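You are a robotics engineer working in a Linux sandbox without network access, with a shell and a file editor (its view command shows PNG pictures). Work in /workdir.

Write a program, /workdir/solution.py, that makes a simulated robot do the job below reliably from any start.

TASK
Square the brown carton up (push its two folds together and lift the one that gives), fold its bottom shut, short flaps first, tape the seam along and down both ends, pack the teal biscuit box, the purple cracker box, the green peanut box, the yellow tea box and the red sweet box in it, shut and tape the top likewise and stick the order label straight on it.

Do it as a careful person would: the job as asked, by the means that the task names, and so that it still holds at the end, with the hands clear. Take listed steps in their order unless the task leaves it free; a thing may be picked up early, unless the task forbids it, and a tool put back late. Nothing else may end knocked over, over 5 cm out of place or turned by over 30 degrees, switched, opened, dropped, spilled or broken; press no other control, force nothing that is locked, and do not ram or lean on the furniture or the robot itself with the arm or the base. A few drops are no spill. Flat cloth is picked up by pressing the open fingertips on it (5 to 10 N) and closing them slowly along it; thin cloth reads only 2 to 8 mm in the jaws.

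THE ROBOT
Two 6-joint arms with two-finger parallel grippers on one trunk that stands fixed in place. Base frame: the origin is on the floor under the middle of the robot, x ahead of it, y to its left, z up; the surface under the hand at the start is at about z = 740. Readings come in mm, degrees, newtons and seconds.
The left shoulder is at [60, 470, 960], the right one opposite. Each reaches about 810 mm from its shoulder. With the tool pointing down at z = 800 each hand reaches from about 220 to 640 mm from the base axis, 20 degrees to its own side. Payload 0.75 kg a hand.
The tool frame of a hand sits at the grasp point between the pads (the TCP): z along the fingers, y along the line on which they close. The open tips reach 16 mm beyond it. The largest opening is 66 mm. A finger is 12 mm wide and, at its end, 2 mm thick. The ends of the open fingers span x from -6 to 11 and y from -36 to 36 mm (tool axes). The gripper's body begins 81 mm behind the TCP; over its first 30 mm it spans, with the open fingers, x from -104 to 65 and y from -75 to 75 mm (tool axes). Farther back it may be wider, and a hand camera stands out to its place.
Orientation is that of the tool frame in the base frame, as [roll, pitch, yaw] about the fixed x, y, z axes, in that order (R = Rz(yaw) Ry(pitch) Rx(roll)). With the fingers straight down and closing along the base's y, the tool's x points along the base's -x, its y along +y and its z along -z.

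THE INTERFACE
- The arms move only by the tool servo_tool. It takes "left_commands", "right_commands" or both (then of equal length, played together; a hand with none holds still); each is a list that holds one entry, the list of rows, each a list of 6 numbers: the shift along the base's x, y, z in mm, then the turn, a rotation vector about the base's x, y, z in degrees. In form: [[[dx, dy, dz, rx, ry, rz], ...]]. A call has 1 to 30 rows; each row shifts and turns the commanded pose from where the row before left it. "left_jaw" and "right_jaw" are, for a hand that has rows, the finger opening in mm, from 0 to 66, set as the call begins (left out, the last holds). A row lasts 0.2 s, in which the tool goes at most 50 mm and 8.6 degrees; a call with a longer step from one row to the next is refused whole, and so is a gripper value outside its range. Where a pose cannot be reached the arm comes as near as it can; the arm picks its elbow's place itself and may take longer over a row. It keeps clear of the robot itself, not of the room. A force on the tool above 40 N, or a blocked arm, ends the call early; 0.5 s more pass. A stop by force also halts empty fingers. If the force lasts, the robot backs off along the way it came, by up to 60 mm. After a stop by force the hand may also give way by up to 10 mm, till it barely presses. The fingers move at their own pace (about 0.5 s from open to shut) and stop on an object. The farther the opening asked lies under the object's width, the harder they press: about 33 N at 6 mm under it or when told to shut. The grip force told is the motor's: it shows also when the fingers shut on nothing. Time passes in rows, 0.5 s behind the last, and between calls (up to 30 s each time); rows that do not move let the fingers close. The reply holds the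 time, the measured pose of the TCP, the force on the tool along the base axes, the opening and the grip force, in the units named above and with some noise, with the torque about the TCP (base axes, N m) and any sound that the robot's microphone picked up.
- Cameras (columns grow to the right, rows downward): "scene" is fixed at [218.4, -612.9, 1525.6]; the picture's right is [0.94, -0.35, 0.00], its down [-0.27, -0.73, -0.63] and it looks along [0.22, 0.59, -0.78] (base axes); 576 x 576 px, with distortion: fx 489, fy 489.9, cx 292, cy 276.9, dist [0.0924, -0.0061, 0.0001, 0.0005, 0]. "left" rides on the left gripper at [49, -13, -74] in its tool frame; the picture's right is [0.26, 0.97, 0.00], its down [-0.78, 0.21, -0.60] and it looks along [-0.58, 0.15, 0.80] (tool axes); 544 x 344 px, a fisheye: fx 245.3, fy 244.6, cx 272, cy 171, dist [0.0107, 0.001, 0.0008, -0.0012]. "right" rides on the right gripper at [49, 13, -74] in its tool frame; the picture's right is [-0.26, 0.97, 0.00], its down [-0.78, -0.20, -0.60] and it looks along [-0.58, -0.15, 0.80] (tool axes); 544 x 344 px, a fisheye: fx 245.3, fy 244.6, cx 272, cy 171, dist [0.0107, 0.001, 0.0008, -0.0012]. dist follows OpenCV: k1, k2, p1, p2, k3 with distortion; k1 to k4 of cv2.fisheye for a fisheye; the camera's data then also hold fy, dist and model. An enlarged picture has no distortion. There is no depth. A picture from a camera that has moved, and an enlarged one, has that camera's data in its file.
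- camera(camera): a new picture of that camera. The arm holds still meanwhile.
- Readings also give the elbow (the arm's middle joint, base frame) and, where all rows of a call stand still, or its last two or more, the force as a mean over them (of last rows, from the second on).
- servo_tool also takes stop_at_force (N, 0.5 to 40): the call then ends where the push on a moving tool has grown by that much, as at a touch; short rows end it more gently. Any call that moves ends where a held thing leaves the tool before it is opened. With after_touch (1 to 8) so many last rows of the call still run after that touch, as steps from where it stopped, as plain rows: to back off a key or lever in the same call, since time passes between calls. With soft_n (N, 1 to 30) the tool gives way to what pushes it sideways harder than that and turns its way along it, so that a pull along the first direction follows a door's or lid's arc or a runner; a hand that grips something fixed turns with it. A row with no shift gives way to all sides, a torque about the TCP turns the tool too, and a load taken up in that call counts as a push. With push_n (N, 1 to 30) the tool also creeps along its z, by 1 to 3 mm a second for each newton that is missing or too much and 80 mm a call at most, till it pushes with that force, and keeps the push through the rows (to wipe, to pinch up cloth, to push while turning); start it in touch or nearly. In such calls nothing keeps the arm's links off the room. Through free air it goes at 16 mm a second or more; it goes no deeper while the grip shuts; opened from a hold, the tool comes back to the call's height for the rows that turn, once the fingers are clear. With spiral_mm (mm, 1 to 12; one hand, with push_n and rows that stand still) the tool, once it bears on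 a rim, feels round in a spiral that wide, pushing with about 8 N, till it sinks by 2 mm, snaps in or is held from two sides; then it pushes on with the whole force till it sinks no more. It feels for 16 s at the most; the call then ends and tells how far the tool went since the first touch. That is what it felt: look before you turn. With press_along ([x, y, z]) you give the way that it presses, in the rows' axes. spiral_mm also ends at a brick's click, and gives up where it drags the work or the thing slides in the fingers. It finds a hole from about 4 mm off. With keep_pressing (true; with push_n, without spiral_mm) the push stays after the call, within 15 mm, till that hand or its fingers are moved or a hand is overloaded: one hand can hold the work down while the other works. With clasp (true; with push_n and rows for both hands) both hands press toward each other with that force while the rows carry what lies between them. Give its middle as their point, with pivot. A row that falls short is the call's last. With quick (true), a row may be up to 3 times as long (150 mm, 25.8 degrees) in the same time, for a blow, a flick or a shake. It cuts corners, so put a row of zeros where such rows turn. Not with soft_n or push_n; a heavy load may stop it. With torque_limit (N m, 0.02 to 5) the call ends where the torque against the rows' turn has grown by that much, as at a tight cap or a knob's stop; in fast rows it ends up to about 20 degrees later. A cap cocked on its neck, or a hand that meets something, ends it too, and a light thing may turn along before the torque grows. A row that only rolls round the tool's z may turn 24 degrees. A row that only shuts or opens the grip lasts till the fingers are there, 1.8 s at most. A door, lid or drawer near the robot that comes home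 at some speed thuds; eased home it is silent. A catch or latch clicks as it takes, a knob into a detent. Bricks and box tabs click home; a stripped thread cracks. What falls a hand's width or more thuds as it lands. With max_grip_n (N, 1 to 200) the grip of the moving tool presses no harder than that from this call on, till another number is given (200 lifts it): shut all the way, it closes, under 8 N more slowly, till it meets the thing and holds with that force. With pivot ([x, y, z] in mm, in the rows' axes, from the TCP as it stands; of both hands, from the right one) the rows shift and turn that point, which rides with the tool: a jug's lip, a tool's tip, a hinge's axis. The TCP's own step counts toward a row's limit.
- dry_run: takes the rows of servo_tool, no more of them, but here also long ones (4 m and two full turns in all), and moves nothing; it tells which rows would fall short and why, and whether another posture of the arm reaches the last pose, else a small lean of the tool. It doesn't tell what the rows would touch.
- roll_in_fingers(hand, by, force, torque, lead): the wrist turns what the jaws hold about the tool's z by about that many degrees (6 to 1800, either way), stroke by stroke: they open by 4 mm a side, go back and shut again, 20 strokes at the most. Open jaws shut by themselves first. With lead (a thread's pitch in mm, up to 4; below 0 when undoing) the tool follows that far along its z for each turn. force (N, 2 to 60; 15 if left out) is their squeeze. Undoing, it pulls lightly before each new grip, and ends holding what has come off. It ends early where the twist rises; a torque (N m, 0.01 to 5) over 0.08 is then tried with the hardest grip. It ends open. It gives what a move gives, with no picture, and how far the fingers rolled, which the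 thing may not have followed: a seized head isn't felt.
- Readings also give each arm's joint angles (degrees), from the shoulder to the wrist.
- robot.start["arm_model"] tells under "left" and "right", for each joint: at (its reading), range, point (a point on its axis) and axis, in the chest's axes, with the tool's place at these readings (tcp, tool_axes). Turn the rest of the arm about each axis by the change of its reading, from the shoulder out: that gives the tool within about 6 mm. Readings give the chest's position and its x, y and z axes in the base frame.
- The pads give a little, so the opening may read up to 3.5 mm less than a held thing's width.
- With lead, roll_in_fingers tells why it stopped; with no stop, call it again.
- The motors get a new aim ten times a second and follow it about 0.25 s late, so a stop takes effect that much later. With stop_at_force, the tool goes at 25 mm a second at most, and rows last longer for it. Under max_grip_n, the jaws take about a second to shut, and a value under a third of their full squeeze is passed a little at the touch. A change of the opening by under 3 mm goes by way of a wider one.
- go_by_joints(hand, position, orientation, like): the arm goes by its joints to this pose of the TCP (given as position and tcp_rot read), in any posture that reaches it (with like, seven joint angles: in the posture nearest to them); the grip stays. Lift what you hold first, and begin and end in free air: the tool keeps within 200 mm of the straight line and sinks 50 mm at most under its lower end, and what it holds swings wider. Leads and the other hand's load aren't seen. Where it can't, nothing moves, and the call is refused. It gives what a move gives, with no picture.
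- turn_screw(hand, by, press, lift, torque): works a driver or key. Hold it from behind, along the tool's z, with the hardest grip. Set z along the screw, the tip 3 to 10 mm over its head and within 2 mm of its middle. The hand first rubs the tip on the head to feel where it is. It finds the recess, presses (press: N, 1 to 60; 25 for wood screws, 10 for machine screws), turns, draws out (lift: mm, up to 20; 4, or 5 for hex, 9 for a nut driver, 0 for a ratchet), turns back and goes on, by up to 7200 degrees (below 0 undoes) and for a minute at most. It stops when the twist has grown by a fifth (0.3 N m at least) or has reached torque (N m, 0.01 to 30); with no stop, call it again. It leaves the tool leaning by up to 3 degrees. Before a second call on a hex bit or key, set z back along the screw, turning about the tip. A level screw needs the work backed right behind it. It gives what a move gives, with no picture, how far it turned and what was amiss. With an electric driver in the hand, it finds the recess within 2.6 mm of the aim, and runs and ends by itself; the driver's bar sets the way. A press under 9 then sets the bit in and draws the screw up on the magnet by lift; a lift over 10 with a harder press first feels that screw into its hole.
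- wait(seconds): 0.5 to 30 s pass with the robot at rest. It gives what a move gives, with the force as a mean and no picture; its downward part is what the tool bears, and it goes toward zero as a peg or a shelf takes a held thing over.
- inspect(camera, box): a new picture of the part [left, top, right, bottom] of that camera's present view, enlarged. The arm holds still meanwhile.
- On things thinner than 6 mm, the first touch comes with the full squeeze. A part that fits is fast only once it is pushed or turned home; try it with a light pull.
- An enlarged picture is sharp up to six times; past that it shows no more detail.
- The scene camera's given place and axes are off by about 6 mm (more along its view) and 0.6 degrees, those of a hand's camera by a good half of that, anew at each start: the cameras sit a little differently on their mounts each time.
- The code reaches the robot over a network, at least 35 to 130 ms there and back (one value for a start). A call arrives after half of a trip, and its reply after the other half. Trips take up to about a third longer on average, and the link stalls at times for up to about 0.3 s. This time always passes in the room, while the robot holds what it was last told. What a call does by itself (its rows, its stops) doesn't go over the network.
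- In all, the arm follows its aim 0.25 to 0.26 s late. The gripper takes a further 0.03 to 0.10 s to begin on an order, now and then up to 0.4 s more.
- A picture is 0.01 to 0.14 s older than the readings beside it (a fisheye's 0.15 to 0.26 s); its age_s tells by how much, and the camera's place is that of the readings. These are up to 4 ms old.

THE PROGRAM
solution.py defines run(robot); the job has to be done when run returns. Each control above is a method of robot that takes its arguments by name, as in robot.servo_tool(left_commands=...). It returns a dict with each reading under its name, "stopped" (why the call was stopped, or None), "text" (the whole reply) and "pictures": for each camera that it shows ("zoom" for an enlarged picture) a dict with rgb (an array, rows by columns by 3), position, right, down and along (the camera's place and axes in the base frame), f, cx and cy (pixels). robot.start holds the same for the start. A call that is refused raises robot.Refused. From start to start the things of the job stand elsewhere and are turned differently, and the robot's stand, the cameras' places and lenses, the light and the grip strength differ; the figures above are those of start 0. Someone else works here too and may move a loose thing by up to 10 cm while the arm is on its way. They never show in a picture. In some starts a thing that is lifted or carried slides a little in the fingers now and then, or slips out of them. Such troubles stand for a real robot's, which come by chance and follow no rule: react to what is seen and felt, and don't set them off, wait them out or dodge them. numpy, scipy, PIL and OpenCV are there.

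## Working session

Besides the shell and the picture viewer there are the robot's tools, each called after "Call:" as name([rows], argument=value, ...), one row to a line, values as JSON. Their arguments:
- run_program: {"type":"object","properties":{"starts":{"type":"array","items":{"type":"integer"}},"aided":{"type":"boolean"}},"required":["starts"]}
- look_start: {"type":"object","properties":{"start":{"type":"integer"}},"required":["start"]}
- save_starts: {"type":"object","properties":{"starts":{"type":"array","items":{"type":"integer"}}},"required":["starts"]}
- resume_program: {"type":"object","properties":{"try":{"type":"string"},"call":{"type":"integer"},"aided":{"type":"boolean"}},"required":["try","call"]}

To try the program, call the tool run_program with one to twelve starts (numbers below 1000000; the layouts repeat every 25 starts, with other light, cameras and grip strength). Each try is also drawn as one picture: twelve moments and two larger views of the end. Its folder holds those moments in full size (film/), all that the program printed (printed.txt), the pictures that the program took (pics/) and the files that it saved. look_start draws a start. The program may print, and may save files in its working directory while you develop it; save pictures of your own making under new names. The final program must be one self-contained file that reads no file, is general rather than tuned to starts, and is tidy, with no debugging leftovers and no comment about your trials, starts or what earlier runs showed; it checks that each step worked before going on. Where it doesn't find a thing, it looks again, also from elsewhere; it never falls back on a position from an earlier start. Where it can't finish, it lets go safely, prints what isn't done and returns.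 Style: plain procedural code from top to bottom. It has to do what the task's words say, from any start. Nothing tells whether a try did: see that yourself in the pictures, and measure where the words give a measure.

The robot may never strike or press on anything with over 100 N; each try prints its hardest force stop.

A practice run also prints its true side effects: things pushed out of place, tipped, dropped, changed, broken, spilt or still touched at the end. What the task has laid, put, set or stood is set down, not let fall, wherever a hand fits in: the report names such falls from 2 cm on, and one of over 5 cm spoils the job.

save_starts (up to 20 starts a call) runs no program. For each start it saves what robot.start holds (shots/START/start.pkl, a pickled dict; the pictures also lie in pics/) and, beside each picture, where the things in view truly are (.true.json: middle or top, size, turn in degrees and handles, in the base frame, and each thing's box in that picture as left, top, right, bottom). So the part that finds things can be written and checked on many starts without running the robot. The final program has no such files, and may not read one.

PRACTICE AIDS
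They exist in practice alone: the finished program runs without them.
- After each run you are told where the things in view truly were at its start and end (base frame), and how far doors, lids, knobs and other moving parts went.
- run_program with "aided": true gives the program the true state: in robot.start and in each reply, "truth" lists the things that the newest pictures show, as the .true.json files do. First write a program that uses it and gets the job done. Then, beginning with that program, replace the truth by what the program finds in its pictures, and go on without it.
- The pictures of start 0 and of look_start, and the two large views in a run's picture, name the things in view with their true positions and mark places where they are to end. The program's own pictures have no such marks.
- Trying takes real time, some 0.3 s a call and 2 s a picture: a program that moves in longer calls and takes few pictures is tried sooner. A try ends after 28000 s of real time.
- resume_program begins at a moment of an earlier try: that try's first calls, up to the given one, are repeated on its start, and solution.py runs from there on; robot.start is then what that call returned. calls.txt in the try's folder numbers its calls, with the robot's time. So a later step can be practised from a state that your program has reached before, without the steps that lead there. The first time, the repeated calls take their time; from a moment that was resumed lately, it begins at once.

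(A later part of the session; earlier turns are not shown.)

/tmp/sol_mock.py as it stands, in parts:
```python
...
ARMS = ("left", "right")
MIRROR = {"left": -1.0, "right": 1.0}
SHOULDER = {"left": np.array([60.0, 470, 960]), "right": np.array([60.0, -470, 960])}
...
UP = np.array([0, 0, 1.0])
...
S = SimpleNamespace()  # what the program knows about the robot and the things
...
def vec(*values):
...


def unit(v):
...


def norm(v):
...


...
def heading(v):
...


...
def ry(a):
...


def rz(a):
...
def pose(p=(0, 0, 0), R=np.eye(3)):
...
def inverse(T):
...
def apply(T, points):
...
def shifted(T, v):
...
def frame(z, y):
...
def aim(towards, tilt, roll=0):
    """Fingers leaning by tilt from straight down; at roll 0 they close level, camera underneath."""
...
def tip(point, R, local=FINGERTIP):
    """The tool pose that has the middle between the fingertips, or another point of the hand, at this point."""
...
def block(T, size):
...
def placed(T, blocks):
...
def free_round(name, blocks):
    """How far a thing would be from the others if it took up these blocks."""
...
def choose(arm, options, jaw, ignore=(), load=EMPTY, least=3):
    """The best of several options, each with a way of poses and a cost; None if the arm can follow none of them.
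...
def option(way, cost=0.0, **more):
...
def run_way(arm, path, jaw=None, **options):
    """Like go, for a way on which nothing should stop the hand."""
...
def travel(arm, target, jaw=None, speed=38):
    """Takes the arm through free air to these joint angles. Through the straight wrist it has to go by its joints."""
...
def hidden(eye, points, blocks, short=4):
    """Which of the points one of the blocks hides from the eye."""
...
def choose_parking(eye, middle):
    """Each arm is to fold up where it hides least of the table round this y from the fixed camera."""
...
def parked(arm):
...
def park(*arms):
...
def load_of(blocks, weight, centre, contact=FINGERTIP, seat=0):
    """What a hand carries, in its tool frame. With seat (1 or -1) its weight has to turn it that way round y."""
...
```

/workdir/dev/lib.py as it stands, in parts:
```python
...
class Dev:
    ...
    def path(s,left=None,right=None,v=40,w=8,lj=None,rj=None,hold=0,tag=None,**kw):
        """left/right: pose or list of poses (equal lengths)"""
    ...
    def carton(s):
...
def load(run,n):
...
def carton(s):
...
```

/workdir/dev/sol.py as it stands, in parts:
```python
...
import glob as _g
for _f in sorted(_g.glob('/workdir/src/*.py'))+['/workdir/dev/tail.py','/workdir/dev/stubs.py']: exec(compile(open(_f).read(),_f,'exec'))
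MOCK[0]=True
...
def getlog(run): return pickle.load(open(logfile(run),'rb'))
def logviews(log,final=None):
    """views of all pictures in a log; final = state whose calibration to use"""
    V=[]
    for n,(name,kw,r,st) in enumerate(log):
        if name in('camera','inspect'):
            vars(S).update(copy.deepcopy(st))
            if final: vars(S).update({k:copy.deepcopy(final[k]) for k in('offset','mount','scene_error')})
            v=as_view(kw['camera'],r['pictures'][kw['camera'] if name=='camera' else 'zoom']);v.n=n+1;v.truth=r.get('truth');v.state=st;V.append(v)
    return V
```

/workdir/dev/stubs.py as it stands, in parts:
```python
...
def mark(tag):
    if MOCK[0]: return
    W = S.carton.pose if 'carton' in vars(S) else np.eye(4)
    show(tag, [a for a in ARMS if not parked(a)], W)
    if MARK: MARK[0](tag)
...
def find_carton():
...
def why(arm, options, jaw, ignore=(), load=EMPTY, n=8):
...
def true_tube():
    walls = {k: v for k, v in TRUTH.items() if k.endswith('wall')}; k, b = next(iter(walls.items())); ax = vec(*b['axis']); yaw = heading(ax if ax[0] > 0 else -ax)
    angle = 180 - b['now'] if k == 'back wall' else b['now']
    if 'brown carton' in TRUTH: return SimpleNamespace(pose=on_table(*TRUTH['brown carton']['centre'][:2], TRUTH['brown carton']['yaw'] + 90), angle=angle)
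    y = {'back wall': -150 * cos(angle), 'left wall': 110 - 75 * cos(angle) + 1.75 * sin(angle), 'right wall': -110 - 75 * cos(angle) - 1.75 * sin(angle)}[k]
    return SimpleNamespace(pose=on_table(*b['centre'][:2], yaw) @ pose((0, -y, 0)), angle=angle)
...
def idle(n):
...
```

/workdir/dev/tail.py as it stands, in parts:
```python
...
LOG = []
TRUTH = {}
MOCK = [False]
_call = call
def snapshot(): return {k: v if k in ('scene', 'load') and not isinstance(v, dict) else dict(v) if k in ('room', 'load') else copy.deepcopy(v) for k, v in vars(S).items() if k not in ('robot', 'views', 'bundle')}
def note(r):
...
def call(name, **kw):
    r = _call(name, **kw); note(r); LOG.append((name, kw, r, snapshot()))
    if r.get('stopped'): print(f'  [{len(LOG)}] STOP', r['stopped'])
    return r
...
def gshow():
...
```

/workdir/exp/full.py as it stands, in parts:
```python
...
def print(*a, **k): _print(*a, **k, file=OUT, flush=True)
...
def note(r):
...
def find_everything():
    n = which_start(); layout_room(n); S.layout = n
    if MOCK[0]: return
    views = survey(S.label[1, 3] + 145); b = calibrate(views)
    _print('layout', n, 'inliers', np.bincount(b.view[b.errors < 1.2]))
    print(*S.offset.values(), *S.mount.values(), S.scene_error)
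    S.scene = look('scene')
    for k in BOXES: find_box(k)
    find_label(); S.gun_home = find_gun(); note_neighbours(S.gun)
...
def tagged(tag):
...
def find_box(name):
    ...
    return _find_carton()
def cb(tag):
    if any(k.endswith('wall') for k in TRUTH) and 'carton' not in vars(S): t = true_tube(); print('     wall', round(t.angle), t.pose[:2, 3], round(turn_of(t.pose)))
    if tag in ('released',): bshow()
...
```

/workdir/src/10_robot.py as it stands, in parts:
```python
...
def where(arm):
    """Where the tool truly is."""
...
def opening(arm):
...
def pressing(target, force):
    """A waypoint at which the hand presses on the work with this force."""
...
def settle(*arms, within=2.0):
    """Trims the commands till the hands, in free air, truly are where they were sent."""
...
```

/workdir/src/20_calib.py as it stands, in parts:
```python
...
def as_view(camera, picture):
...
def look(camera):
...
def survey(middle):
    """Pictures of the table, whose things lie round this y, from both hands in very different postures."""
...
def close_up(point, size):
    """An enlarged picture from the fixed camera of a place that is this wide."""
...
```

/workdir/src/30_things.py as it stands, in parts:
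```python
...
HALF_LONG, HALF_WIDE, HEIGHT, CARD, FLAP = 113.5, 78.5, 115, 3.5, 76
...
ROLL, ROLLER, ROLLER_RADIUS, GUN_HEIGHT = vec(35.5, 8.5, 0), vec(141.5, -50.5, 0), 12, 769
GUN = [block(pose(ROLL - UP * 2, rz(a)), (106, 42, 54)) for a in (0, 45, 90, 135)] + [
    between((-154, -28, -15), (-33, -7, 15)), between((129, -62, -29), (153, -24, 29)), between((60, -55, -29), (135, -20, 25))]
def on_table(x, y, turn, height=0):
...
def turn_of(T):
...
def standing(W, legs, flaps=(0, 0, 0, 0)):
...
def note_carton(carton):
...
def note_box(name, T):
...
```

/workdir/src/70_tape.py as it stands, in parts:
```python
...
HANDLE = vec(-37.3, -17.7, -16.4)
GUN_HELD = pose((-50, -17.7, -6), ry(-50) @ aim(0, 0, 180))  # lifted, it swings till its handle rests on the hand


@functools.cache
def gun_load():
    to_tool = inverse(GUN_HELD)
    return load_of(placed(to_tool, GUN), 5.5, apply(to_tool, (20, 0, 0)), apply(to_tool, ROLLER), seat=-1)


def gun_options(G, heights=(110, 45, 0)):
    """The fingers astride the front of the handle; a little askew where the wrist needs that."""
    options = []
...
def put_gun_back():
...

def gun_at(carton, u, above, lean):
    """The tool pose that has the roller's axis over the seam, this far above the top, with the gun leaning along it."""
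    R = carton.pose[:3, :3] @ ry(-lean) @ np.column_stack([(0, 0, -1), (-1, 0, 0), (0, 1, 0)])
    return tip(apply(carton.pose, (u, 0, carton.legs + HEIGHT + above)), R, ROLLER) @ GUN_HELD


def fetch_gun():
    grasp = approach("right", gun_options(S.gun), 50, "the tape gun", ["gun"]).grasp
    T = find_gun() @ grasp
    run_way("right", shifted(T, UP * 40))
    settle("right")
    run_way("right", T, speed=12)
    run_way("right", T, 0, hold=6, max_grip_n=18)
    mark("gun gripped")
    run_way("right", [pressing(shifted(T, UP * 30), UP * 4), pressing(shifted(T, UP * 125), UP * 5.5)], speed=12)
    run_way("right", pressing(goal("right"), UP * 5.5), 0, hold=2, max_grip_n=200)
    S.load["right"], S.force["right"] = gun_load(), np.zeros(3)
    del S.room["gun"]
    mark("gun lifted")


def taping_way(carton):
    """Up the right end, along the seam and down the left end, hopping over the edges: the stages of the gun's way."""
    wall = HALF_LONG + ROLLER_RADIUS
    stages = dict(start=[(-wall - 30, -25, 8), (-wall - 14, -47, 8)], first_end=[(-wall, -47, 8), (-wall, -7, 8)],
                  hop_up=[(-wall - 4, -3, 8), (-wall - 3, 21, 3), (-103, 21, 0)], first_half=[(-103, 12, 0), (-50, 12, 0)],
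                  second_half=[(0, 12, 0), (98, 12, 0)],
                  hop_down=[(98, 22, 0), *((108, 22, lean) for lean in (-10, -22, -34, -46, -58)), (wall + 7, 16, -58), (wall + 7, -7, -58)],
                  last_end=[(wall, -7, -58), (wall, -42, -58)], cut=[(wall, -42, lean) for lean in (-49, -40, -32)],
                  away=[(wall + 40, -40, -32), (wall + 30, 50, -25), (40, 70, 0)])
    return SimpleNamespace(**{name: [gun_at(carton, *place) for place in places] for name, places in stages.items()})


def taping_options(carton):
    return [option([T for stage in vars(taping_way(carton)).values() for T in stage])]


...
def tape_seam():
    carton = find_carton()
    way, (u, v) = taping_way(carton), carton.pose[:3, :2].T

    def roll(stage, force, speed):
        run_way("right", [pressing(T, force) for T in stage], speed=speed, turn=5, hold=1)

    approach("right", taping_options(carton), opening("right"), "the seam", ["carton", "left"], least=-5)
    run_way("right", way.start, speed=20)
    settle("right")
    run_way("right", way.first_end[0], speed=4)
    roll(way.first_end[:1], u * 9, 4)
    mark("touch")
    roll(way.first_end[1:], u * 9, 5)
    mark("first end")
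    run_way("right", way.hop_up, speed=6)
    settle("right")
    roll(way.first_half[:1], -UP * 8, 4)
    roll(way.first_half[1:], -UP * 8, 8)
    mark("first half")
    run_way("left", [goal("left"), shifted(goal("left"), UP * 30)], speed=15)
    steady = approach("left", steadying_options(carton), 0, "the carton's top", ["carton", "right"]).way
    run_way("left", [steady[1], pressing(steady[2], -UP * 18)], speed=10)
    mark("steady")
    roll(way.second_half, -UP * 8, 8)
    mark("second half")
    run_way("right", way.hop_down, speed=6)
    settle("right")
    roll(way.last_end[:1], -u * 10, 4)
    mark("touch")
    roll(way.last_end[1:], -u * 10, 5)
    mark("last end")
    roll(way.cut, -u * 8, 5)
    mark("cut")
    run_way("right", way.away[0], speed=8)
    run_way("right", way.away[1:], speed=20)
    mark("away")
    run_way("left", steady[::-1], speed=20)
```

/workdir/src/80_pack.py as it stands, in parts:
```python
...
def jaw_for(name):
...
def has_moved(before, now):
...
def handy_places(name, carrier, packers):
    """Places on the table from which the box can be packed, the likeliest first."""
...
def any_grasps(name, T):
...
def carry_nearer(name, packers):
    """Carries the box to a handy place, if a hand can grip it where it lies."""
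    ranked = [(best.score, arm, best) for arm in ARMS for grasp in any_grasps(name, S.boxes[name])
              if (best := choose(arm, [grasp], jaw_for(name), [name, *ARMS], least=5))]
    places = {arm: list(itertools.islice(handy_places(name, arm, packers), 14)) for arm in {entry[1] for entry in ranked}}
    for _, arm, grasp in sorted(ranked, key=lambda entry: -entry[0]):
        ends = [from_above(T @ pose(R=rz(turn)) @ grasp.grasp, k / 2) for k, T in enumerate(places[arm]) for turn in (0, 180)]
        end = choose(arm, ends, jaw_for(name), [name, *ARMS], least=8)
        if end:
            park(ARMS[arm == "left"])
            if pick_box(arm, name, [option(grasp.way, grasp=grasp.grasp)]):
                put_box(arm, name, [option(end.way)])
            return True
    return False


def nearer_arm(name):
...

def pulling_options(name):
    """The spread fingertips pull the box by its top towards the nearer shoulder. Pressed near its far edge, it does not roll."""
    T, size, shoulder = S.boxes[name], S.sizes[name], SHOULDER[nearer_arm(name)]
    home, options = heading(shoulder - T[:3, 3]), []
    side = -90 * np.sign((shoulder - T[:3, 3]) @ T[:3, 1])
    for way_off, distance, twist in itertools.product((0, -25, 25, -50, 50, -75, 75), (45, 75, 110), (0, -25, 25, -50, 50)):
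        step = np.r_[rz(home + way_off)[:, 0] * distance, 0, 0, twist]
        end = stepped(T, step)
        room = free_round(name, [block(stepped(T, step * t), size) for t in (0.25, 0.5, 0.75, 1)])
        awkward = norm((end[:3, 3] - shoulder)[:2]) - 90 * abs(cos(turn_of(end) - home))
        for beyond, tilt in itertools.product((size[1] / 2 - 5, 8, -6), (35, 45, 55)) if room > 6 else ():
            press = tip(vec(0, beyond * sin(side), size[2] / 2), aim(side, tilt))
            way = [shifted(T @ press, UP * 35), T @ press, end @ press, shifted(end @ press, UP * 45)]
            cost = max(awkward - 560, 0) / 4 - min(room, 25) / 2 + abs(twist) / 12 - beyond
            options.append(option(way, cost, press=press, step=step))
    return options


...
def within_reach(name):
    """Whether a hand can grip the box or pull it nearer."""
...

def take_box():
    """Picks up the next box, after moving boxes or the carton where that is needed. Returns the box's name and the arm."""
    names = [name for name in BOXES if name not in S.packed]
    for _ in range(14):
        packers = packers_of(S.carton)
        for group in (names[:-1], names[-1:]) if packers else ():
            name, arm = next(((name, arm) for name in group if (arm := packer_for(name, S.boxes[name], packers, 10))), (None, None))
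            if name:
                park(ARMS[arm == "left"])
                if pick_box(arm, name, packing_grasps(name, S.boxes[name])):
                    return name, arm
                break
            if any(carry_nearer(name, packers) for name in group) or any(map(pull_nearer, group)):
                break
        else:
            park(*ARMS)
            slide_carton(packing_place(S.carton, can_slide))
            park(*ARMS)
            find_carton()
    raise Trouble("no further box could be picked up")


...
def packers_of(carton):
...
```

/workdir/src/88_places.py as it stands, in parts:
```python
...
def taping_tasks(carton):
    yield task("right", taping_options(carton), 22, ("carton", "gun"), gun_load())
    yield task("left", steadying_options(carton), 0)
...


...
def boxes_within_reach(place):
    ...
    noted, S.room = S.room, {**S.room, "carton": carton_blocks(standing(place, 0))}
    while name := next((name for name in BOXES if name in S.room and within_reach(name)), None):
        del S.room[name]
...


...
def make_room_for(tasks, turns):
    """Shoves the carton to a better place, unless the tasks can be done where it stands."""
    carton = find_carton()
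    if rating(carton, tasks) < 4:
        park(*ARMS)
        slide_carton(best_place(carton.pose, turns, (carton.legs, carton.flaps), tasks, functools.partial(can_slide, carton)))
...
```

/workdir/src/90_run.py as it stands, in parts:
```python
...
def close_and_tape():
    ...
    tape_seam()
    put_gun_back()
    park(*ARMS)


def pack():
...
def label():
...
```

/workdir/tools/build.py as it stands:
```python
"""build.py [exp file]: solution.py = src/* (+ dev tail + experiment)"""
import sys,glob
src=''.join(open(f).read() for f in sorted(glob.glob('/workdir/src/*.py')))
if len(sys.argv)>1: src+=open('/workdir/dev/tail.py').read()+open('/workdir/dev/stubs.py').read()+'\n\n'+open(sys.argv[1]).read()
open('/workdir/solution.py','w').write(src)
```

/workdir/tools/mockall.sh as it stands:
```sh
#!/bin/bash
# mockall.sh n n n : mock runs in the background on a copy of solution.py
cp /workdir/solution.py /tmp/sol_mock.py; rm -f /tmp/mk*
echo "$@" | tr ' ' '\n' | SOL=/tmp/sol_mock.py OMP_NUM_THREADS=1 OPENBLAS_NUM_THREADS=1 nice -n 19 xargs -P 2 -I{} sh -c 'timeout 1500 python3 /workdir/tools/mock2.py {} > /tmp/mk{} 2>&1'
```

```bash
cd /workdir; ls runs/077_start24/pics | head -n 8; ls runs/077_start24/pics | wc -l; ls runs/077_start24/pics | tail -n 6; du -sh runs/077_start24/pics; python3 -c "
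from PIL import Image;import glob
for f in sorted(glob.glob('runs/077_start24/pics/*.png'))[-4:]: print(f,Image.open(f).size)"; head -n 30 runs/077_start24/calls.txt | tail -n 8; cat tools/mock2.py; tail -n 3 /tmp/mm0 /tmp/mm1
```

```text
000_left.json
000_left.png
000_right.json
000_right.png
000_scene.json
000_scene.png
005_scene.json
005_scene.png
146
250_zoom.json
250_zoom.png
251_zoom.json
251_zoom.png
262_zoom.json
262_zoom.png
26M	runs/077_start24/pics
runs/077_start24/pics/212_zoom.png (576, 576)
runs/077_start24/pics/250_zoom.png (576, 576)
runs/077_start24/pics/251_zoom.png (576, 576)
runs/077_start24/pics/262_zoom.png (576, 576)
23 32.7 s servo_tool
24 32.8 s camera
25 32.8 s camera
26 35.4 s servo_tool
27 41.6 s camera
28 41.7 s camera
29 41.8 s inspect
30 41.8 s camera
"""runs solution.py against a kinematic stand-in"""
import sys,os,copy,pickle;import numpy as np;os.chdir('/tmp')
g={};exec(compile(open(os.environ.get('SOL','/workdir/solution.py')).read(),os.environ.get('SOL','/workdir/solution.py'),'exec'),g);g['MOCK'][0]=True
from types import SimpleNamespace;G=SimpleNamespace(**g);S=G.S
class Robot:
    def __init__(s):
        s.start=pickle.load(open(f'/workdir/shots/{sys.argv[1] if len(sys.argv)>1 else 2}/start.pkl','rb'));s.r=s.start;s.t=0;s.n=0;s.pics=dict(s.start['pictures'])
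        s.q={a:np.delete(np.array(s.r[a+'_joint angles']),2) for a in G.ARMS};s.cmd={a:G.forward(a,s.q[a]) for a in G.ARMS};s.jaw={a:66 for a in G.ARMS}
    def sync(s,S,log):
        s.r=S.reading;s.cmd=copy.deepcopy(S.command);s.q={a:G.nearest(a,s.cmd[a],S.q[a]) for a in G.ARMS};s.n=len(log);s.jaw={a:s.r[a+'_gripper_width'] for a in G.ARMS}
    def reply(s):
        r={k:v for k,v in s.r.items() if k not in('truth','pictures')};r['stopped']=None;r['text']='';r['time_s']=round(s.t,1);r['pictures']={}
        for a in G.ARMS:
            q=S.q[a]-S.offset[a];T=G.forward(a,q)
            r[a+'_position']=list(T[:3,3]);r[a+'_tcp_rot']=list(G.Rotation.from_matrix(T[:3,:3]).as_euler('xyz',degrees=True));r[a+'_joint angles']=list(np.insert(q,2,0));r[a+'_gripper_width']=s.jaw[a]
        return r
    def servo_tool(s,**k):
        s.n+=1;seq={a:[s.q[a]] for a in G.ARMS}
        for a in G.ARMS:
            s.jaw[a]=k.get(a+'_jaw',s.jaw[a]) if k.get(a+'_jaw')!=0 else g['mock_width'](a);rows=k.get(a+'_commands',[[]])[0];worst=99;q5=99;jump=0
            for w in rows:
                assert np.linalg.norm(w[:3])<=50 and np.linalg.norm(w[3:])<=8.6
                s.cmd[a]=G.stepped(s.cmd[a],np.array(w));q=G.nearest(a,s.cmd[a],s.q[a])
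                if q is None: worst=-99;continue
                jump=max(jump,np.abs(q-s.q[a]).max());s.q[a]=q;worst=min(worst,G.margin(q));q5=min(q5,abs(q[4]));seq[a].append(q)
            if rows: n=len(rows)
            if worst<2 or jump>20: print(f'!! call {s.n} {a} margin {worst:.0f} q5 {q5:.0f} jump {jump:.0f}',s.q[a],s.cmd[a][:3,3])
        s.t+=.2*n+.6
        if 'check_rows' in g: g['check_rows'](s.n,seq,s.jaw)
        return s.reply()
    def go_by_joints(s,hand,position,orientation,like):
        s.n+=1;s.cmd[hand]=G.pose(position,G.Rotation.from_euler('xyz',orientation,degrees=True).as_matrix());s.q[hand]=G.nearest(hand,s.cmd[hand],np.delete(np.array(like),2));return s.reply()
    def wait(s,seconds): s.n+=1;s.t+=seconds;return s.reply()
    def camera(s,camera,**k): s.n+=1;return {'pictures':{camera:s.pics[camera],'zoom':s.pics[camera]},'stopped':None,'text':''}
    inspect=camera
R=Robot();g['run'](R);print('mock ok, time',round(R.t),'calls',R.n)
==> /tmp/mm0 <==
   call 297 right: feeder 0
== stick_label [90] call 297 t 751.8
   call 300 right: carton -1

==> /tmp/mm1 <==
   call 286 right: feeder 0
== stick_label [90] call 286 t 721.2
   call 289 right: carton -1
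```

```bash
cd /workdir; cat runs/077_start24/marks.txt | cut -c1-200 | sed -n 1,200p | grep -n -A32 "fetch_gun" | head -n 60; tail -n 2 /tmp/mk0 /tmp/mk1
```

```text
104:== fetch_gun [] call 172 t 357.4
105-[181] gun gripped |L [ 85   2 192] e[1 2 3] r1 F[ 3 -2 27] w62 |R [-234  248   14] e[-2  0  0] r1 F[2 1 7] w23
106-[182] gun lifted |L [ 85   2 192] e[1 2 3] r1 F[ 2 -3 27] w62 |R [-235  248  123] e[-2  0 -1] r0 F[ -2  -1 -12] w22
107-== tape_seam [] call 182 t 370.6
108-  K184 [371. -51. 871.] up 1.0 h 148 baB=91 bw=92 frB=90 leB=95 riB=97
109-[189] touch |L [ 85  12 192] e[1 4 3] r1 F[ 3 -1 28] w62 |R [-164  -20  314] e[18 -6  1] r2 F[-15 -15  -1] w24
110-[190] first end |L [ 86  13 192] e[2 5 3] r1 F[ 4 -1 28] w62 |R [-161  -20  359] e[22 -6  5] r3 F[  1  14 -10] w24 >>heard: rip
111-[196] first half |L [ 85  11 192] e[1 3 3] r1 F[ 1  0 27] w62 |R [-85 -13 387] e[-2  1  8] r1 F[-4 -8 12] w22 >>heard: rip
112-[199] steady |L [ 59 -64 193] e[-1 -2  4] r1 F[ 2  0 28] w0 |R [-83 -13 387] e[0 1 8] r1 F[-3 -5  9] w22
113-[200] second half |L [ 59 -64 193] e[-1 -2  4] r1 F[ 4  0 28] w0 |R [ 60 -13 387] e[-6  1  8] r2 F[-2  5  6] w22 >>heard: rip, rip, rip, rip
114-[203] touch |L [ 58 -65 193] e[-2 -3  4] r1 F[ 2  0 28] w0 |R [241 -21 306] e[-18  -7   2] r3 F[ 21 -16  -4] w23 >>heard: rip
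115-[204] last end |L [ 58 -65 193] e[-2 -3  4] r1 F[ 1 -1 29] w0 |R [239 -22 275] e[-20  -7   7] r3 F[8 0 0] w24 >>heard: rip
116-[205] cut |L [ 58 -64 193] e[-2 -2  4] r1 F[ 1  0 28] w0 |R [176 -19 323] e[-15  -5   8] r2 F[ 14 -13   0] w24 >>heard: snap
117-[207] away |L [ 58 -65 193] e[-2 -3  4] r1 F[ 2  0 28] w0 |R [  7 -16 440] e[ 0 -1  3] r1 F[  1   9 -10] w22
118-== put_gun_back [] call 208 t 432.2
119-  K218 [369. -52. 871.] up 1.0 h 148 frB=90 riB=99
120-== best_place [] call 218 t 458.6
121-   -> [375. -10.] 90
122-== turn_over [] call 218 t 458.6
123-  K219 [369. -52. 871.] up 1.0 h 148 frB=90 riB=99
124-[222] clasped |L [114   2 113] e[1 2 1] r0 F[12 -1  3] w60 |R [-118    0  112] e[-4  0  0] r1 F[-9  1 -4] w0
125-[225] moved |L [  76 -146   75] e[ -1 -11  -2] r1 F[ 15 -12   5] w60 |R [-52  59  75] e[-9  2 -2] r1 F[-6 18  7] w0
126-Traceback (most recent call last):
127-  File "solution.py", line 2131, in guarded
128-    try: f(*a); _print('done', S.reading['time_s'], 'cpu', round(time.process_time()))
129-         ~^^^^
130-  File "solution.py", line 1878, in run
131-    pack()
132-    ~~~~^^
133-  File "solution.py", line 1859, in pack
134-    park(*ARMS)
135-    ~~~~^^^^^^^
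136-  File "solution.py", line 564, in park
tail: cannot open '/tmp/mk0' for reading: No such file or directory
tail: cannot open '/tmp/mk1' for reading: No such file or directory
```

```bash
ls -la /tmp/mk* /tmp/mm* | head -n 40; ps aux | grep mock | grep -v grep | cut -c1-200
```

```text
-rw-r--r-- 1 agent agent    0 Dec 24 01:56 /tmp/mk3
-rw-r--r-- 1 agent agent    0 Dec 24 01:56 /tmp/mk4
-rw-r--r-- 1 agent agent 4448 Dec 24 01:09 /tmp/mm0
-rw-r--r-- 1 agent agent 4316 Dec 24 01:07 /tmp/mm1
-rw-r--r-- 1 agent agent 2417 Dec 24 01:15 /tmp/mm10
-rw-r--r-- 1 agent agent 4723 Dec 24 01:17 /tmp/mm11
-rw-r--r-- 1 agent agent 4447 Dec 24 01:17 /tmp/mm12
-rw-r--r-- 1 agent agent 4137 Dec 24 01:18 /tmp/mm13
-rw-r--r-- 1 agent agent 2368 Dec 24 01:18 /tmp/mm14
-rw-r--r-- 1 agent agent 2390 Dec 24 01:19 /tmp/mm15
-rw-r--r-- 1 agent agent 3132 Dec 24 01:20 /tmp/mm16
-rw-r--r-- 1 agent agent 4847 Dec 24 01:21 /tmp/mm17
-rw-r--r-- 1 agent agent 4385 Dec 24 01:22 /tmp/mm18
-rw-r--r-- 1 agent agent 4493 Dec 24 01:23 /tmp/mm19
-rw-r--r-- 1 agent agent 3519 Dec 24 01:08 /tmp/mm2
-rw-r--r-- 1 agent agent 3308 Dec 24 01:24 /tmp/mm20
-rw-r--r-- 1 agent agent 2342 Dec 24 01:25 /tmp/mm21
-rw-r--r-- 1 agent agent 3892 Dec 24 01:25 /tmp/mm22
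-rw-r--r-- 1 agent agent 4543 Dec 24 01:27 /tmp/mm23
-rw-r--r-- 1 agent agent 3239 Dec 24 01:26 /tmp/mm24
-rw-r--r-- 1 agent agent 3642 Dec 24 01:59 /tmp/mm3
-rw-r--r-- 1 agent agent 4369 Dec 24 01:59 /tmp/mm4
-rw-r--r-- 1 agent agent 2985 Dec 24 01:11 /tmp/mm5
-rw-r--r-- 1 agent agent 4700 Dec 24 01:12 /tmp/mm6
-rw-r--r-- 1 agent agent 2804 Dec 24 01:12 /tmp/mm7
-rw-r--r-- 1 agent agent 2536 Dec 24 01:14 /tmp/mm8
-rw-r--r-- 1 agent agent 3745 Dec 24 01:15 /tmp/mm9
agent    10340  0.0  0.1   5412  4204 ?        S    01:56   0:00 /bin/bash tools/mockall.sh 3 4 5 7 8 10 14 15 16 20 21 24 0 1 2 6 9 11 12 13 17 18 19 22 23
agent    10353  0.0  0.0   3660  2396 ?        SN   01:56   0:00 xargs -P 2 -I{} sh -c timeout 1500 python3 /workdir/tools/mock2.py {} > /tmp/mk{} 2>&1
agent    10354  0.0  0.1   5260  4212 ?        SN   01:56   0:00 sh -c timeout 1500 python3 /workdir/tools/mock2.py 3 > /tmp/mk3 2>&1
agent    10355  0.0  0.1   5260  4252 ?        SN   01:56   0:00 sh -c timeout 1500 python3 /workdir/tools/mock2.py 4 > /tmp/mk4 2>&1
agent    10356  0.0  0.0   7696  3148 ?        SN   01:56   0:00 timeout 1500 python3 /workdir/tools/mock2.py 4
agent    10357  0.0  0.0   7696  3200 ?        SN   01:56   0:00 timeout 1500 python3 /workdir/tools/mock2.py 3
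```

```bash
cd /workdir; python3 - <<'E'
import re
p='src/70_tape.py'; s=open(p).read()
s=s.replace('''GUN_HELD = pose((-50, -17.7, -6), ry(-50) @ aim(0, 0, 180))  # lifted, it swings till its handle rests on the hand


@functools.cache
def gun_load():
    to_tool = inverse(GUN_HELD)
    return load_of(placed(to_tool, GUN), 5.5, apply(to_tool, (20, 0, 0)), apply(to_tool, ROLLER), seat=-1)
''','''GUN_HELD = pose((-50, -17.7, -6), ry(-50) @ aim(0, 0, 180))  # lifted, it swings till its handle rests on the hand


def gun_load(held):
    """The gun as a load, given the tool's pose in the gun's frame."""
    to_tool = inverse(held)
    return load_of(placed(to_tool, GUN), 5.5, apply(to_tool, (20, 0, 0)), apply(to_tool, ROLLER), seat=-1)


SEATED_GUN = gun_load(GUN_HELD)
''')
s=s.replace('def gun_at(carton, u, above, lean):','def gun_at(carton, held, u, above, lean):').replace('R, ROLLER) @ GUN_HELD','R, ROLLER) @ held')
s=s.replace('S.load["right"], S.force["right"] = gun_load(), np.zeros(3)','S.load["right"], S.force["right"] = SEATED_GUN, np.zeros(3)')
s=s.replace('def taping_way(carton):','def taping_way(carton, held):').replace('gun_at(carton, *place)','gun_at(carton, held, *place)')
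s=s.replace('def taping_options(carton):','def taping_options(carton, held=GUN_HELD):').replace('vars(taping_way(carton))','vars(taping_way(carton, held))')
s=s.replace('''    carton = find_carton()
    way, (u, v) = taping_way(carton), carton.pose[:3, :2].T
''','''    held, carton = find_gun_in_hand(), find_carton()
    way, u = taping_way(carton, held), carton.pose[:3, 0]
''')
s=s.replace('''taping_options(carton), opening("right"), "the seam", ["carton", "left"], least=-5)
    run_way("right", way.start, speed=20)
    settle("right")
''','''taping_options(carton, held), opening("right"), "the seam", ["carton", "left"], least=-5)
    mark("gun ready")
    way = taping_way(carton, find_gun_in_hand())
    run_way("right", way.start, speed=20)
    settle("right")
''')
s=s.replace('''    run_way("right", way.hop_up, speed=6)
    settle("right")
''','''    run_way("right", way.hop_up, speed=6)
    way = taping_way(carton, find_gun_in_hand())
    run_way("right", way.hop_up[-1], speed=6)
    settle("right")
''')
s=s.replace('''    run_way("right", way.hop_down, speed=6)
    settle("right")
''','''    run_way("right", way.hop_down, speed=6)
    way = taping_way(carton, find_gun_in_hand())
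    run_way("right", way.hop_down[-1], speed=6)
    settle("right")
''')
open(p,'w').write(s)
p='src/88_places.py'; s=open(p).read(); s=s.replace('gun_load())','SEATED_GUN)'); open(p,'w').write(s)
p='src/20_calib.py'; s=open(p).read()
s+='''

def viewing_options(arm, point, normal):
    """Poses in which the hand's camera has a free view of a point on a surface that faces this way."""
    options, camera, things = [], vec(49, 13 * MIRROR[arm], -74), [b for blocks in S.room.values() for b in blocks]
    for towards, tilt, roll, distance in itertools.product(range(-180, 180, 30), (10, 30, 50), (0, 180), (210, 290)):
        R = aim(towards, tilt, roll)
        sight = R @ unit((-0.42, -0.11 * MIRROR[arm], 0.9))
        if -sight @ normal > 0.45 and not hidden(point - sight * distance, point[None], things, 25)[0]:
            options.append(option([tip(point - sight * distance, R, camera)], 25 * (1 + sight @ normal) + distance / 40))
    return options


def peer(point, normal, arms=ARMS):
    """Pictures of the point from nearby: one, from the empty hand that gets the best view of it, or none."""
    ranked = [(best.score, arm, best.first) for arm in arms
              if not S.load[arm].blocks and (best := choose(arm, viewing_options(arm, point, normal), 66, least=14))]
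    if not ranked:
        return []
    _, arm, q = max(ranked)
    travel(arm, q, 66)
    call("wait", seconds=0.5)
    return [look(arm)]
'''
open(p,'w').write(s)
p='src/90_run.py'; s=open(p).read()
s=s.replace('''    put_gun_back()
    park(*ARMS)
''','''    put_gun_back()
    park(*ARMS)
    check_tape()
''')
open(p,'w').write(s)
p='dev/tail.py'; s=open(p).read()
s=s.replace('''    r = _call(name, **kw); note(r); LOG.append((name, kw, r, snapshot()))''','''    r = _call(name, **kw); note(r); LOG.append((name, kw, {**r, 'pictures': {k: {a: b for a, b in p.items() if a != 'rgb'} for k, p in r.get('pictures', {}).items()}}, snapshot()))''')
s=s.replace('''def snapshot(): return {k: v if k in ('scene', 'load') and not isinstance(v, dict) else dict(v) if k in ('room', 'load') else copy.deepcopy(v)''','''def snapshot(): return {k: v if k in ('scene', 'load', 'looks') and not isinstance(v, dict) else dict(v) if k in ('room', 'load', 'looks') else copy.deepcopy(v)''')
open(p,'w').write(s)
p='dev/sol.py'; s=open(p).read()
s=s.replace("def logviews(log,final=None):","def logviews(log,final=None,run=None):")
s=s.replace("            v=as_view(kw['camera'],r['pictures'][kw['camera'] if name=='camera' else 'zoom'])","            key=kw['camera'] if name=='camera' else 'zoom';pic=dict(r['pictures'][key])\n            if 'rgb' not in pic: pic['rgb']=np.array(Image.open(f'/workdir/runs/{run}/pics/{n+1:03d}_{key}.png').convert('RGB'))\n            v=as_view(kw['camera'],pic)")
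open(p,'w').write(s)
p='exp/full.py'; s=open(p).read()
s=s.replace("def cb(tag):",'''def find_gun_in_hand():
    if MOCK[0]: return GUN_HELD
    look('right'); look('left'); close_up(apply(where('right'), S.load['right'].centre), 400); tagged('held gun')
    if 'red tape gun' not in TRUTH: return GUN_HELD
    G = gshow(); held = pose((G[0, 3], -17.7, G[2, 3]), ry(-heading((-G[2, 2], G[0, 2]))) @ aim(0, 0, 180)); S.load['right'] = gun_load(held)
    return held
def check_tape():
    c = find_carton()
    for arm, side in (('left', 1), ('right', -1)):
        v = peer(apply(c.pose, (side * HALF_LONG, 0, c.legs + HEIGHT - 25)), c.pose[:3, 0] * side, [arm]); tagged('tape end'); print('peer', arm, len(v)); park(arm)
def cb(tag):
    if tag == 'lifted': look(next(a for a in ARMS if S.load[a].blocks)); tagged('held box')
    if tag == 'peeled': look('right'); close_up(where('right')[:3, 3], 300); tagged('held label')
    if tag == 'released': close_up(apply(S.carton.pose, (0, 0, 90)), 400); look(next(a for a in ARMS if not parked(a))); tagged('released')''')
s=s.replace("    views = survey(S.label[1, 3] + 145)","    choose_parking(S.scene.pose[:3, 3], S.label[1, 3] + 145)\n    views = survey(S.label[1, 3] + 145)")
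s=s.replace("    if MOCK[0]: return\n    choose","    if MOCK[0]: choose_parking(S.scene.pose[:3, 3], S.label[1, 3] + 145); return park(*ARMS)\n    choose")
open(p,'w').write(s)
p='dev/stubs.py'; s=open(p).read()
s=s.replace("walls = {k: v for k, v in TRUTH.items() if k.endswith('wall')}; k, b","walls = {k: v for k, v in TRUTH.items() if k.endswith('wall')}\n    if not walls: print('no wall in truth'); return S.tube\n    k, b")
open(p,'w').write(s)
E
grep -n "def gun_truth" -A 8 dev/tail.py; sed -n 14,24p exp/full.py; tail -n 2 /tmp/mk*
```

```text
87:def gun_truth():
88-    t = TRUTH['red tape gun']; c = vec(*t['centre']); v = c - vec(*t['handles'][0]); y = where('right')[:3, 1] * np.sign(GUN_HELD[1, 1])
89-    x = unit(v - y * (v @ y))
90-    return pose(c, np.column_stack([x, y, np.cross(x, y)]))
91-def gshow():
92-    if MOCK[0] or 'red tape gun' not in TRUTH: return S.grasp
93-    G = inverse(gun_truth()) @ where('right'); print('  tool in gun', G[:3, 3], 'beta', round(heading((-G[2, 2], G[0, 2]))), {k: v for k, v in TRUTH['red tape gun'].items() if k in ('yaw', 'tilt')}); return G
    n = which_start(); layout_room(n); S.layout = n
    if MOCK[0]: choose_parking(S.scene.pose[:3, 3], S.label[1, 3] + 145); return park(*ARMS)
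    choose_parking(S.scene.pose[:3, 3], S.label[1, 3] + 145)
    views = survey(S.label[1, 3] + 145); b = calibrate(views)
    _print('layout', n, 'inliers', np.bincount(b.view[b.errors < 1.2]))
    print(*S.offset.values(), *S.mount.values(), S.scene_error)
    S.scene = look('scene')
    for k in BOXES: find_box(k)
    find_label(); S.gun_home = find_gun(); note_neighbours(S.gun)
_find_box, _find_gun, _find_label, _find_tube, _find_carton = find_box, find_gun, find_label, find_tube, find_carton
def tagged(tag):
==> /tmp/mk3 <==

==> /tmp/mk4 <==
FAILED in slide_carton call 273 t 746.8 Trouble('no further box could be picked up')
mock ok, time 747 calls 273

==> /tmp/mk5 <==
```

```bash
cd /workdir; grep -v "^   call" /tmp/mm4 | sed -n 12,80p | cut -c1-150; python3 -c "
import pickle,numpy as np
np.set_printoptions(precision=0,suppress=True)
d=pickle.load(open('dev/layouts.pkl','rb'))
for n in (3,4):
  print(n,{k:(T[:2,3],round(np.degrees(np.arctan2(T[1,0],T[0,0])))) for k,T in d[n]['boxes'].items()},d[n]['L'][:2,3],d[n]['G'][:2,3])"; grep -v "^   call" /tmp/mm3 | sed -n 12,80p | cut -c1-150
```

```text
== hold_flaps [] call 66 t 159.6
== fetch_gun [] call 70 t 169.4
== tape_seam [] call 76 t 182.6
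== put_gun_back [] call 96 t 240.8
== best_place [] call 104 t 263.6
   -> [375. -10.] 80
== turn_over [] call 104 t 263.6
== pack_box [] call 121 t 306.8
== pick_box ['left', 'teal'] call 121 t 306.8
== pack_box [] call 132 t 332.8
== pick_box ['left', 'green'] call 132 t 332.8
== pack_box [] call 144 t 357.0
== pick_box ['left', 'yellow'] call 144 t 357.0
== pack_box [] call 156 t 381.0
== pick_box ['left', 'purple'] call 156 t 381.0
== pack_box [] call 166 t 400.6
== pull_nearer ['red'] call 166 t 400.6
== best_place [] call 167 t 405.8
   -> [395. -50.] 148
== slide_carton [] call 167 t 405.8
== pull_nearer ['red'] call 182 t 438.8
== best_place [] call 182 t 438.8
   -> [395. -30.] 148
== slide_carton [] call 182 t 438.8
== pull_nearer ['red'] call 189 t 462.4
== best_place [] call 189 t 462.4
   -> [395. -50.] 148
== slide_carton [] call 189 t 462.4
== pull_nearer ['red'] call 196 t 486.2
== best_place [] call 196 t 486.2
   -> [395. -30.] 148
== slide_carton [] call 196 t 486.2
== pull_nearer ['red'] call 203 t 509.8
== best_place [] call 203 t 509.8
   -> [395. -50.] 148
== slide_carton [] call 203 t 509.8
== pull_nearer ['red'] call 210 t 533.6
== best_place [] call 210 t 533.6
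   -> [395. -30.] 148
== slide_carton [] call 210 t 533.6
== pull_nearer ['red'] call 217 t 557.2
== best_place [] call 217 t 557.2
   -> [395. -50.] 148
== slide_carton [] call 217 t 557.2
== pull_nearer ['red'] call 224 t 581.0
== best_place [] call 224 t 581.0
   -> [395. -30.] 148
== slide_carton [] call 224 t 581.0
== pull_nearer ['red'] call 231 t 604.6
== best_place [] call 231 t 604.6
   -> [395. -50.] 148
== slide_carton [] call 231 t 604.6
== pull_nearer ['red'] call 238 t 628.4
== best_place [] call 238 t 628.4
   -> [395. -30.] 148
== slide_carton [] call 238 t 628.4
== pull_nearer ['red'] call 245 t 652.0
== best_place [] call 245 t 652.0
   -> [395. -50.] 148
== slide_carton [] call 245 t 652.0
== pull_nearer ['red'] call 252 t 675.8
== best_place [] call 252 t 675.8
   -> [395. -30.] 148
== slide_carton [] call 252 t 675.8
== pull_nearer ['red'] call 259 t 699.4
== best_place [] call 259 t 699.4
   -> [395. -50.] 148
== slide_carton [] call 259 t 699.4
== pull_nearer ['red'] call 266 t 723.2
3 {'teal': (array([356., -28.]), 18), 'purple': (array([362.,  61.]), -8), 'green': (array([ 672., -112.]), -117), 'yellow': (array([564., -43.]), -19), 'red': (array([552.,  37.]), 2)} [ 630. -308.] [ 551. -589.]
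4 {'teal': (array([359., 275.]), 2), 'purple': (array([364., 355.]), -2), 'green': (array([639., 344.]), -152), 'yellow': (array([481., 369.]), -87), 'red': (array([689., 211.]), 157)} [649. -95.] [ 473. -266.]
== fold_short_flap [0] call 46 t 105.2
== fold_short_flap [1] call 54 t 131.6
== fold_long_flap [2] call 62 t 156.6
== fold_long_flap [3] call 69 t 172.0
== hold_flaps [] call 74 t 180.2
== fetch_gun [] call 78 t 190.2
== tape_seam [] call 85 t 206.4
== put_gun_back [] call 106 t 265.6
== best_place [] call 116 t 293.8
   -> [ 395. -230.] 142
== turn_over [] call 116 t 293.8
== pack_box [] call 127 t 339.4
== pick_box ['right', 'teal'] call 127 t 339.4
== pack_box [] call 137 t 358.8
== pick_box ['left', 'yellow'] call 138 t 361.8
== put_box ['left', 'yellow'] call 143 t 372.2
== pick_box ['right', 'yellow'] call 149 t 387.0
== pack_box [] call 161 t 413.4
== pick_box ['left', 'purple'] call 162 t 416.4
== put_box ['left', 'purple'] call 167 t 425.6
== pick_box ['right', 'purple'] call 173 t 438.6
== pack_box [] call 185 t 461.0
== pull_nearer ['green'] call 185 t 461.0
== pick_box ['left', 'red'] call 186 t 464.0
== put_box ['left', 'red'] call 191 t 473.8
== pull_nearer ['green'] call 196 t 483.2
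== pick_box ['right', 'red'] call 197 t 487.4
== pack_box [] call 207 t 508.4
== pull_nearer ['green'] call 207 t 508.4
== best_place [] call 208 t 511.4
   -> [ 395. -210.] 136
== slide_carton [] call 208 t 511.4
== pull_nearer ['green'] call 215 t 541.6
== best_place [] call 215 t 541.6
   -> [ 415. -150.] 142
== slide_carton [] call 215 t 541.6
== pull_nearer ['green'] call 226 t 573.0
== best_place [] call 226 t 573.0
```

```bash
cd /workdir; cat > /tmp/t12.py <<'E'
import sys; sys.path.insert(0,'/workdir/dev')
from sol import *
idle(4)
for k in ('teal','green','yellow','purple'): del S.room[k]
note_carton(standing(on_table(375,-10,80),0))
print(packers_of(S.carton), S.leftmost)
why('left',any_grasps('red',S.boxes['red']),60,['red'],n=12)
t=time.time(); P=list(itertools.islice(handy_places('red','left',['left']),14)); print(time.time()-t,[(T[:2,3],round(turn_of(T))) for T in P])
why('left',pulling_options('red')[:100],40,['red'],n=5)
idle(3)
for k in ('teal','red','yellow','purple'): del S.room[k]
note_carton(standing(on_table(395,-230,142),0))
for a in ARMS: why(a,any_grasps('green',S.boxes['green']),65,['green'],n=4)
o=pulling_options('green'); print(len(o)); why('right',o[:200],60,['green'],n=8)
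E
timeout 300 python3 /tmp/t12.py
```

```text
['left', 'right'] 379.0
    28: ease 15 q [22 46 65  1 26 -2]..[22 55 68  1 32 -1] table 9
    20: ease 10 q [22 51 55  1 31 -1]..[22 60 59  1 36 -1] table 9
    26: ease 2 q [22 61 33  0 61 -1]..[22 68 35  0 67 -1] table 10
    22: ease 0 q [22 46 71  4  5 -7]..[22 56 77  7  9 -4] table 8
    23: ease -2 q [ 22  46  72   4   4 171]..[ 22  56  78   9   8 175] table 5
    29: ease -4 q [ 22  46  66   1  25 178]..[ 22  55  70   1  31 179] table 9
    21: ease -4 q [ 22  50  57   1  30 179]..[ 22  59  61   1  35 179] table 9
    27: ease -4 q [ 22  59  37   0  58 179]..[ 22  66  39   0  65 179] table 10
    30: ease -8 q [ 22  43  79   6   1 -34]..[22 52 84 34  6 -7] table 8
    0: no path; reachable nn
    1: no path; reachable nn
    2: no path; reachable nn
0.09442377090454102 [(array([345., 230.]), -40), (array([345., 265.]), -36), (array([345., 300.]), -31), (array([345., 335.]), -25), (array([380., 195.]), -41), (array([380., 230.]), -37), (array([380., 265.]), -33), (array([380., 300.]), -28), (array([380., 335.]), -23), (array([415., 195.]), -38), (array([415., 230.]), -34), (array([415., 265.]), -30), (array([415., 300.]), -26), (array([415., 335.]), -21)]
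    0: no path; reachable nnnn
    1: no path; reachable nnnn
    2: no path; reachable nnnn
    3: no path; reachable nnnn
    4: no path; reachable nnnn
    0: no path; reachable nn
    1: no path; reachable nn
    2: no path; reachable nn
    3: no path; reachable nn
    31: ease 7 q [19 54 55 53 38 98]..[ 20  63  60  56  40 102] table 13 feeder -26 carton 1
    30: ease 7 q [ 19  54  54  52  38 -81]..[ 20  63  59  55  41 -76] table 16 feeder -6 carton 2
    29: ease 3 q [ 22  59  38  27  51 126]..[ 22  67  42  28  55 128] feeder -25 carton 9
    23: ease 2 q [ 21  59  44  48  40 107]..[ 22  68  50  50  42 110] table 13 feeder -26 carton -7
783
    0: no path; reachable nnnn
    1: no path; reachable nnyy
    2: no path; reachable nnyy
    3: no path; reachable nnnn
    4: no path; reachable nnyy
    5: no path; reachable nnyy
    6: no path; reachable nnyy
    7: no path; reachable nnyy
```

```bash
cd /workdir; pkill -f mockall.sh; pkill xargs; pkill -f mock2.py; python3 - <<'E'
p='src/80_pack.py'; s=open(p).read()
a=s.index('def pulling_options(name):'); b=s.index('def take_box():')
s=s[:a]+'''def can_grip(name, T):
    return any(choose(arm, any_grasps(name, T), jaw_for(name), [name, *ARMS], least=5) for arm in ARMS)


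def pulling_options(name):
    """The fingertips pull the box by its top towards the nearer shoulder. Pressed well behind its front edge, it does not roll."""
    T, size, shoulder = S.boxes[name], S.sizes[name], SHOULDER[nearer_arm(name)]
    home, options = heading(shoulder - T[:3, 3]), []
    for way_off, distance in itertools.product((0, -25, 25, -50, 50, -75, 75), (45, 80, 120)):
        way = rz(home + way_off)[:, 0]
        room = free_round(name, [block(shifted(T, way * distance * t), size) for t in (0.25, 0.5, 0.75, 1)])
        left_over = norm((T[:3, 3] + way * distance - shoulder)[:2])
        if room > 6 and left_over > 400:
            to_edge = 1 / np.abs(2 * way @ T[:3, :2] / size[:2]).max()
            spot = way * np.clip(to_edge - 0.9 * size[2], 6 - to_edge, 10) + UP * size[2] / 2
            cost = max(left_over - 540, 0) / 4 - min(room, 25) / 2 + distance / 20 - 30 * can_grip(name, shifted(T, way * distance))
            for swing, tilt in itertools.product((0, -20, 20), (30, 42, 54)):
                press = tip(T[:3, 3] + spot, aim(home + 180 + swing, tilt))
                end = shifted(press, way * distance)
                options.append(option([shifted(press, UP * 35), press, end, shifted(end, UP * 45)], cost + abs(swing) / 10))
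    return options


def best_pull(name):
    return choose(nearer_arm(name), pulling_options(name), 16, [name, *ARMS])


def pull_nearer(name):
    """Pulls the box nearer, if a hand can do that."""
    arm, best, expected = nearer_arm(name), best_pull(name), S.boxes[name]
    if not best:
        return False
    park(ARMS[arm == "left"])
    travel(arm, best.first, 16)
    if has_moved(expected, find_box(name)):
        return True
    _, press, end, away = (shifted(T, (S.boxes[name] - expected)[:3, 3]) for T in best.way)
    run_way(arm, shifted(press, UP * 12))
    settle(arm)
    run_way(arm, [press, pressing(press, -UP * 6)], speed=6, hold=1)
    mark("pressed")
    run_way(arm, pressing(end, -UP * 6), speed=10, hold=1)
    mark("dragged")
    run_way(arm, [end, away], speed=15)
    note_box(name, shifted(S.boxes[name], (end - press)[:3, 3]))
    find_box(name)
    return True


'''+s[b:]
s=s.replace("itertools.islice(handy_places(name, arm, packers), 14)","itertools.islice(handy_places(name, arm, packers), 80)").replace("grasp.grasp, k / 2)","grasp.grasp, k / 5)")
open(p,'w').write(s)
p='src/88_places.py'; s=open(p).read()
s=s.replace("if name in S.room and within_reach(name)), None)","if name in S.room and (can_grip(name, S.boxes[name]) or best_pull(name))), None)")
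open(p,'w').write(s)
E
cat > /tmp/t12.py <<'E'
import sys; sys.path.insert(0,'/workdir/dev')
from sol import *
idle(3)
for k in ('teal','red','yellow','purple'): del S.room[k]
for c in ((395,-230,142),(395,-130,142),(395,-30,142)):
  note_carton(standing(on_table(*c),0))
  t=time.time(); o=pulling_options('green'); b=best_pull('green'); print(len(o),time.time()-t, b and (b.score,b.way[1][:3,3],b.way[2][:3,3])); why('right',o[:200],16,['green'],n=3)
E
timeout 300 python3 /tmp/t12.py; python3 tools/build.py exp/full.py; (tools/mockall.sh 3 4 > /dev/null 2>&1 &) ; sleep 280; tail -n 2 /tmp/mk*; grep -v "^   call" /tmp/mm3 | tail -n 42 | cut -c1-100 | tr '\n' ';'
```

```text
144 0.8268082141876221 (np.float64(6.4174949694290895), array([ 668.3, -118.5,  787.6]), array([582.9, -34.1, 787.6]))
    1: ease 12 q [30 44 58  0 13  0]..[30 58 76  0 26  0] carton -25
    55: ease 12 q [28 45 57  1 14 -9]..[30 58 74  7 26 -1] feeder 16 carton -25
    5: ease 11 q [ 37  45  64 -96  21  81]..[ 37  59  82 -67  23 113] carton -28
135 0.7154762744903564 (np.float64(29.451176819299864), array([ 660.7, -127. ,  787.6]), array([ 635.1, -164. ,  787.6]))
    1: ease 12 q [30 44 58  0 13  0]..[30 58 76  0 26  0] carton -9
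    46: ease 12 q [28 45 57  1 14 -9]..[30 58 74  7 26 -1] feeder 16 carton -1
    5: ease 11 q [ 37  45  64 -96  21  81]..[ 37  59  82 -67  23 113] carton -10
144 0.6215729713439941 (np.float64(45.92578474428463), array([ 657.7, -123.9,  787.6]), array([ 554.1, -184.5,  787.6]))
    1: ease 12 q [30 44 58  0 13  0]..[30 58 76  0 26  0] 
    55: ease 12 q [28 45 57  1 14 -9]..[30 58 74  7 26 -1] feeder 16
    5: ease 11 q [ 37  45  64 -96  21  81]..[ 37  59  82 -67  23 113] carton -12
==> /tmp/mk3 <==
done 879.2 cpu 120
mock ok, time 879 calls 366

==> /tmp/mk4 <==
done 786.4 cpu 67
mock ok, time 786 calls 340
== tape_seam [] call 85 t 206.4;== put_gun_back [] call 108 t 267.2;peer left 1;peer right 1;== best_place [] call 126 t 314.8;   -> [ 395. -230.] 142;== turn_over [] call 126 t 314.8;== pack_box [] call 137 t 360.4;== pick_box ['right', 'teal'] call 137 t 360.4;== pack_box [] call 147 t 379.8;== pick_box ['left', 'yellow'] call 148 t 382.8;== put_box ['left', 'yellow'] call 153 t 393.2;== pick_box ['right', 'yellow'] call 159 t 408.0;== pack_box [] call 171 t 434.4;== pick_box ['left', 'purple'] call 172 t 437.4;== put_box ['left', 'purple'] call 177 t 446.6;== pick_box ['right', 'purple'] call 183 t 459.6;== pack_box [] call 195 t 482.0;== pull_nearer ['green'] call 195 t 482.0;== pull_nearer ['green'] call 200 t 490.4;== pick_box ['right', 'green'] call 205 t 497.0;== put_box ['right', 'green'] call 210 t 504.4;== pick_box ['right', 'green'] call 215 t 513.8;== pack_box [] call 225 t 530.8;== pick_box ['left', 'red'] call 226 t 533.8;== put_box ['left', 'red'] call 231 t 543.6;== pick_box ['right', 'red'] call 237 t 557.2;== fold_short_flap [0] call 248 t 580.6;== fold_short_flap [1] call 256 t 607.0;== fold_long_flap [2] call 264 t 632.0;== fold_long_flap [3] call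 271 t 647.4;== hold_flaps [] call 274 t 653.8;== fetch_gun [] call 278 t 664.0;== tape_seam [] call 286 t 677.2;== put_gun_back [] call 309 t 739.0;peer left 1;peer right 1;== best_place [] call 327 t 788.2;   -> [415. -90.] 120;== slide_carton [] call 327 t 788.2;== fetch_label [] call 334 t 818.6;== stick_label [90] call 341 t 830.6;
```

```bash
cd /workdir; (tools/mockall.sh 5 7 8 10 14 15 16 20 21 24 0 1 2 6 9 11 12 13 17 18 19 22 23 > /dev/null 2>&1 &); (for i in $(seq 1 60); do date >> /tmp/pslog; ps aux --sort=-rss | head -n 12 | cut -c1-170 >> /tmp/pslog; free -m | head -n 2 >> /tmp/pslog; sleep 60; done > /dev/null 2>&1 &)
```

```text
(no output)
```

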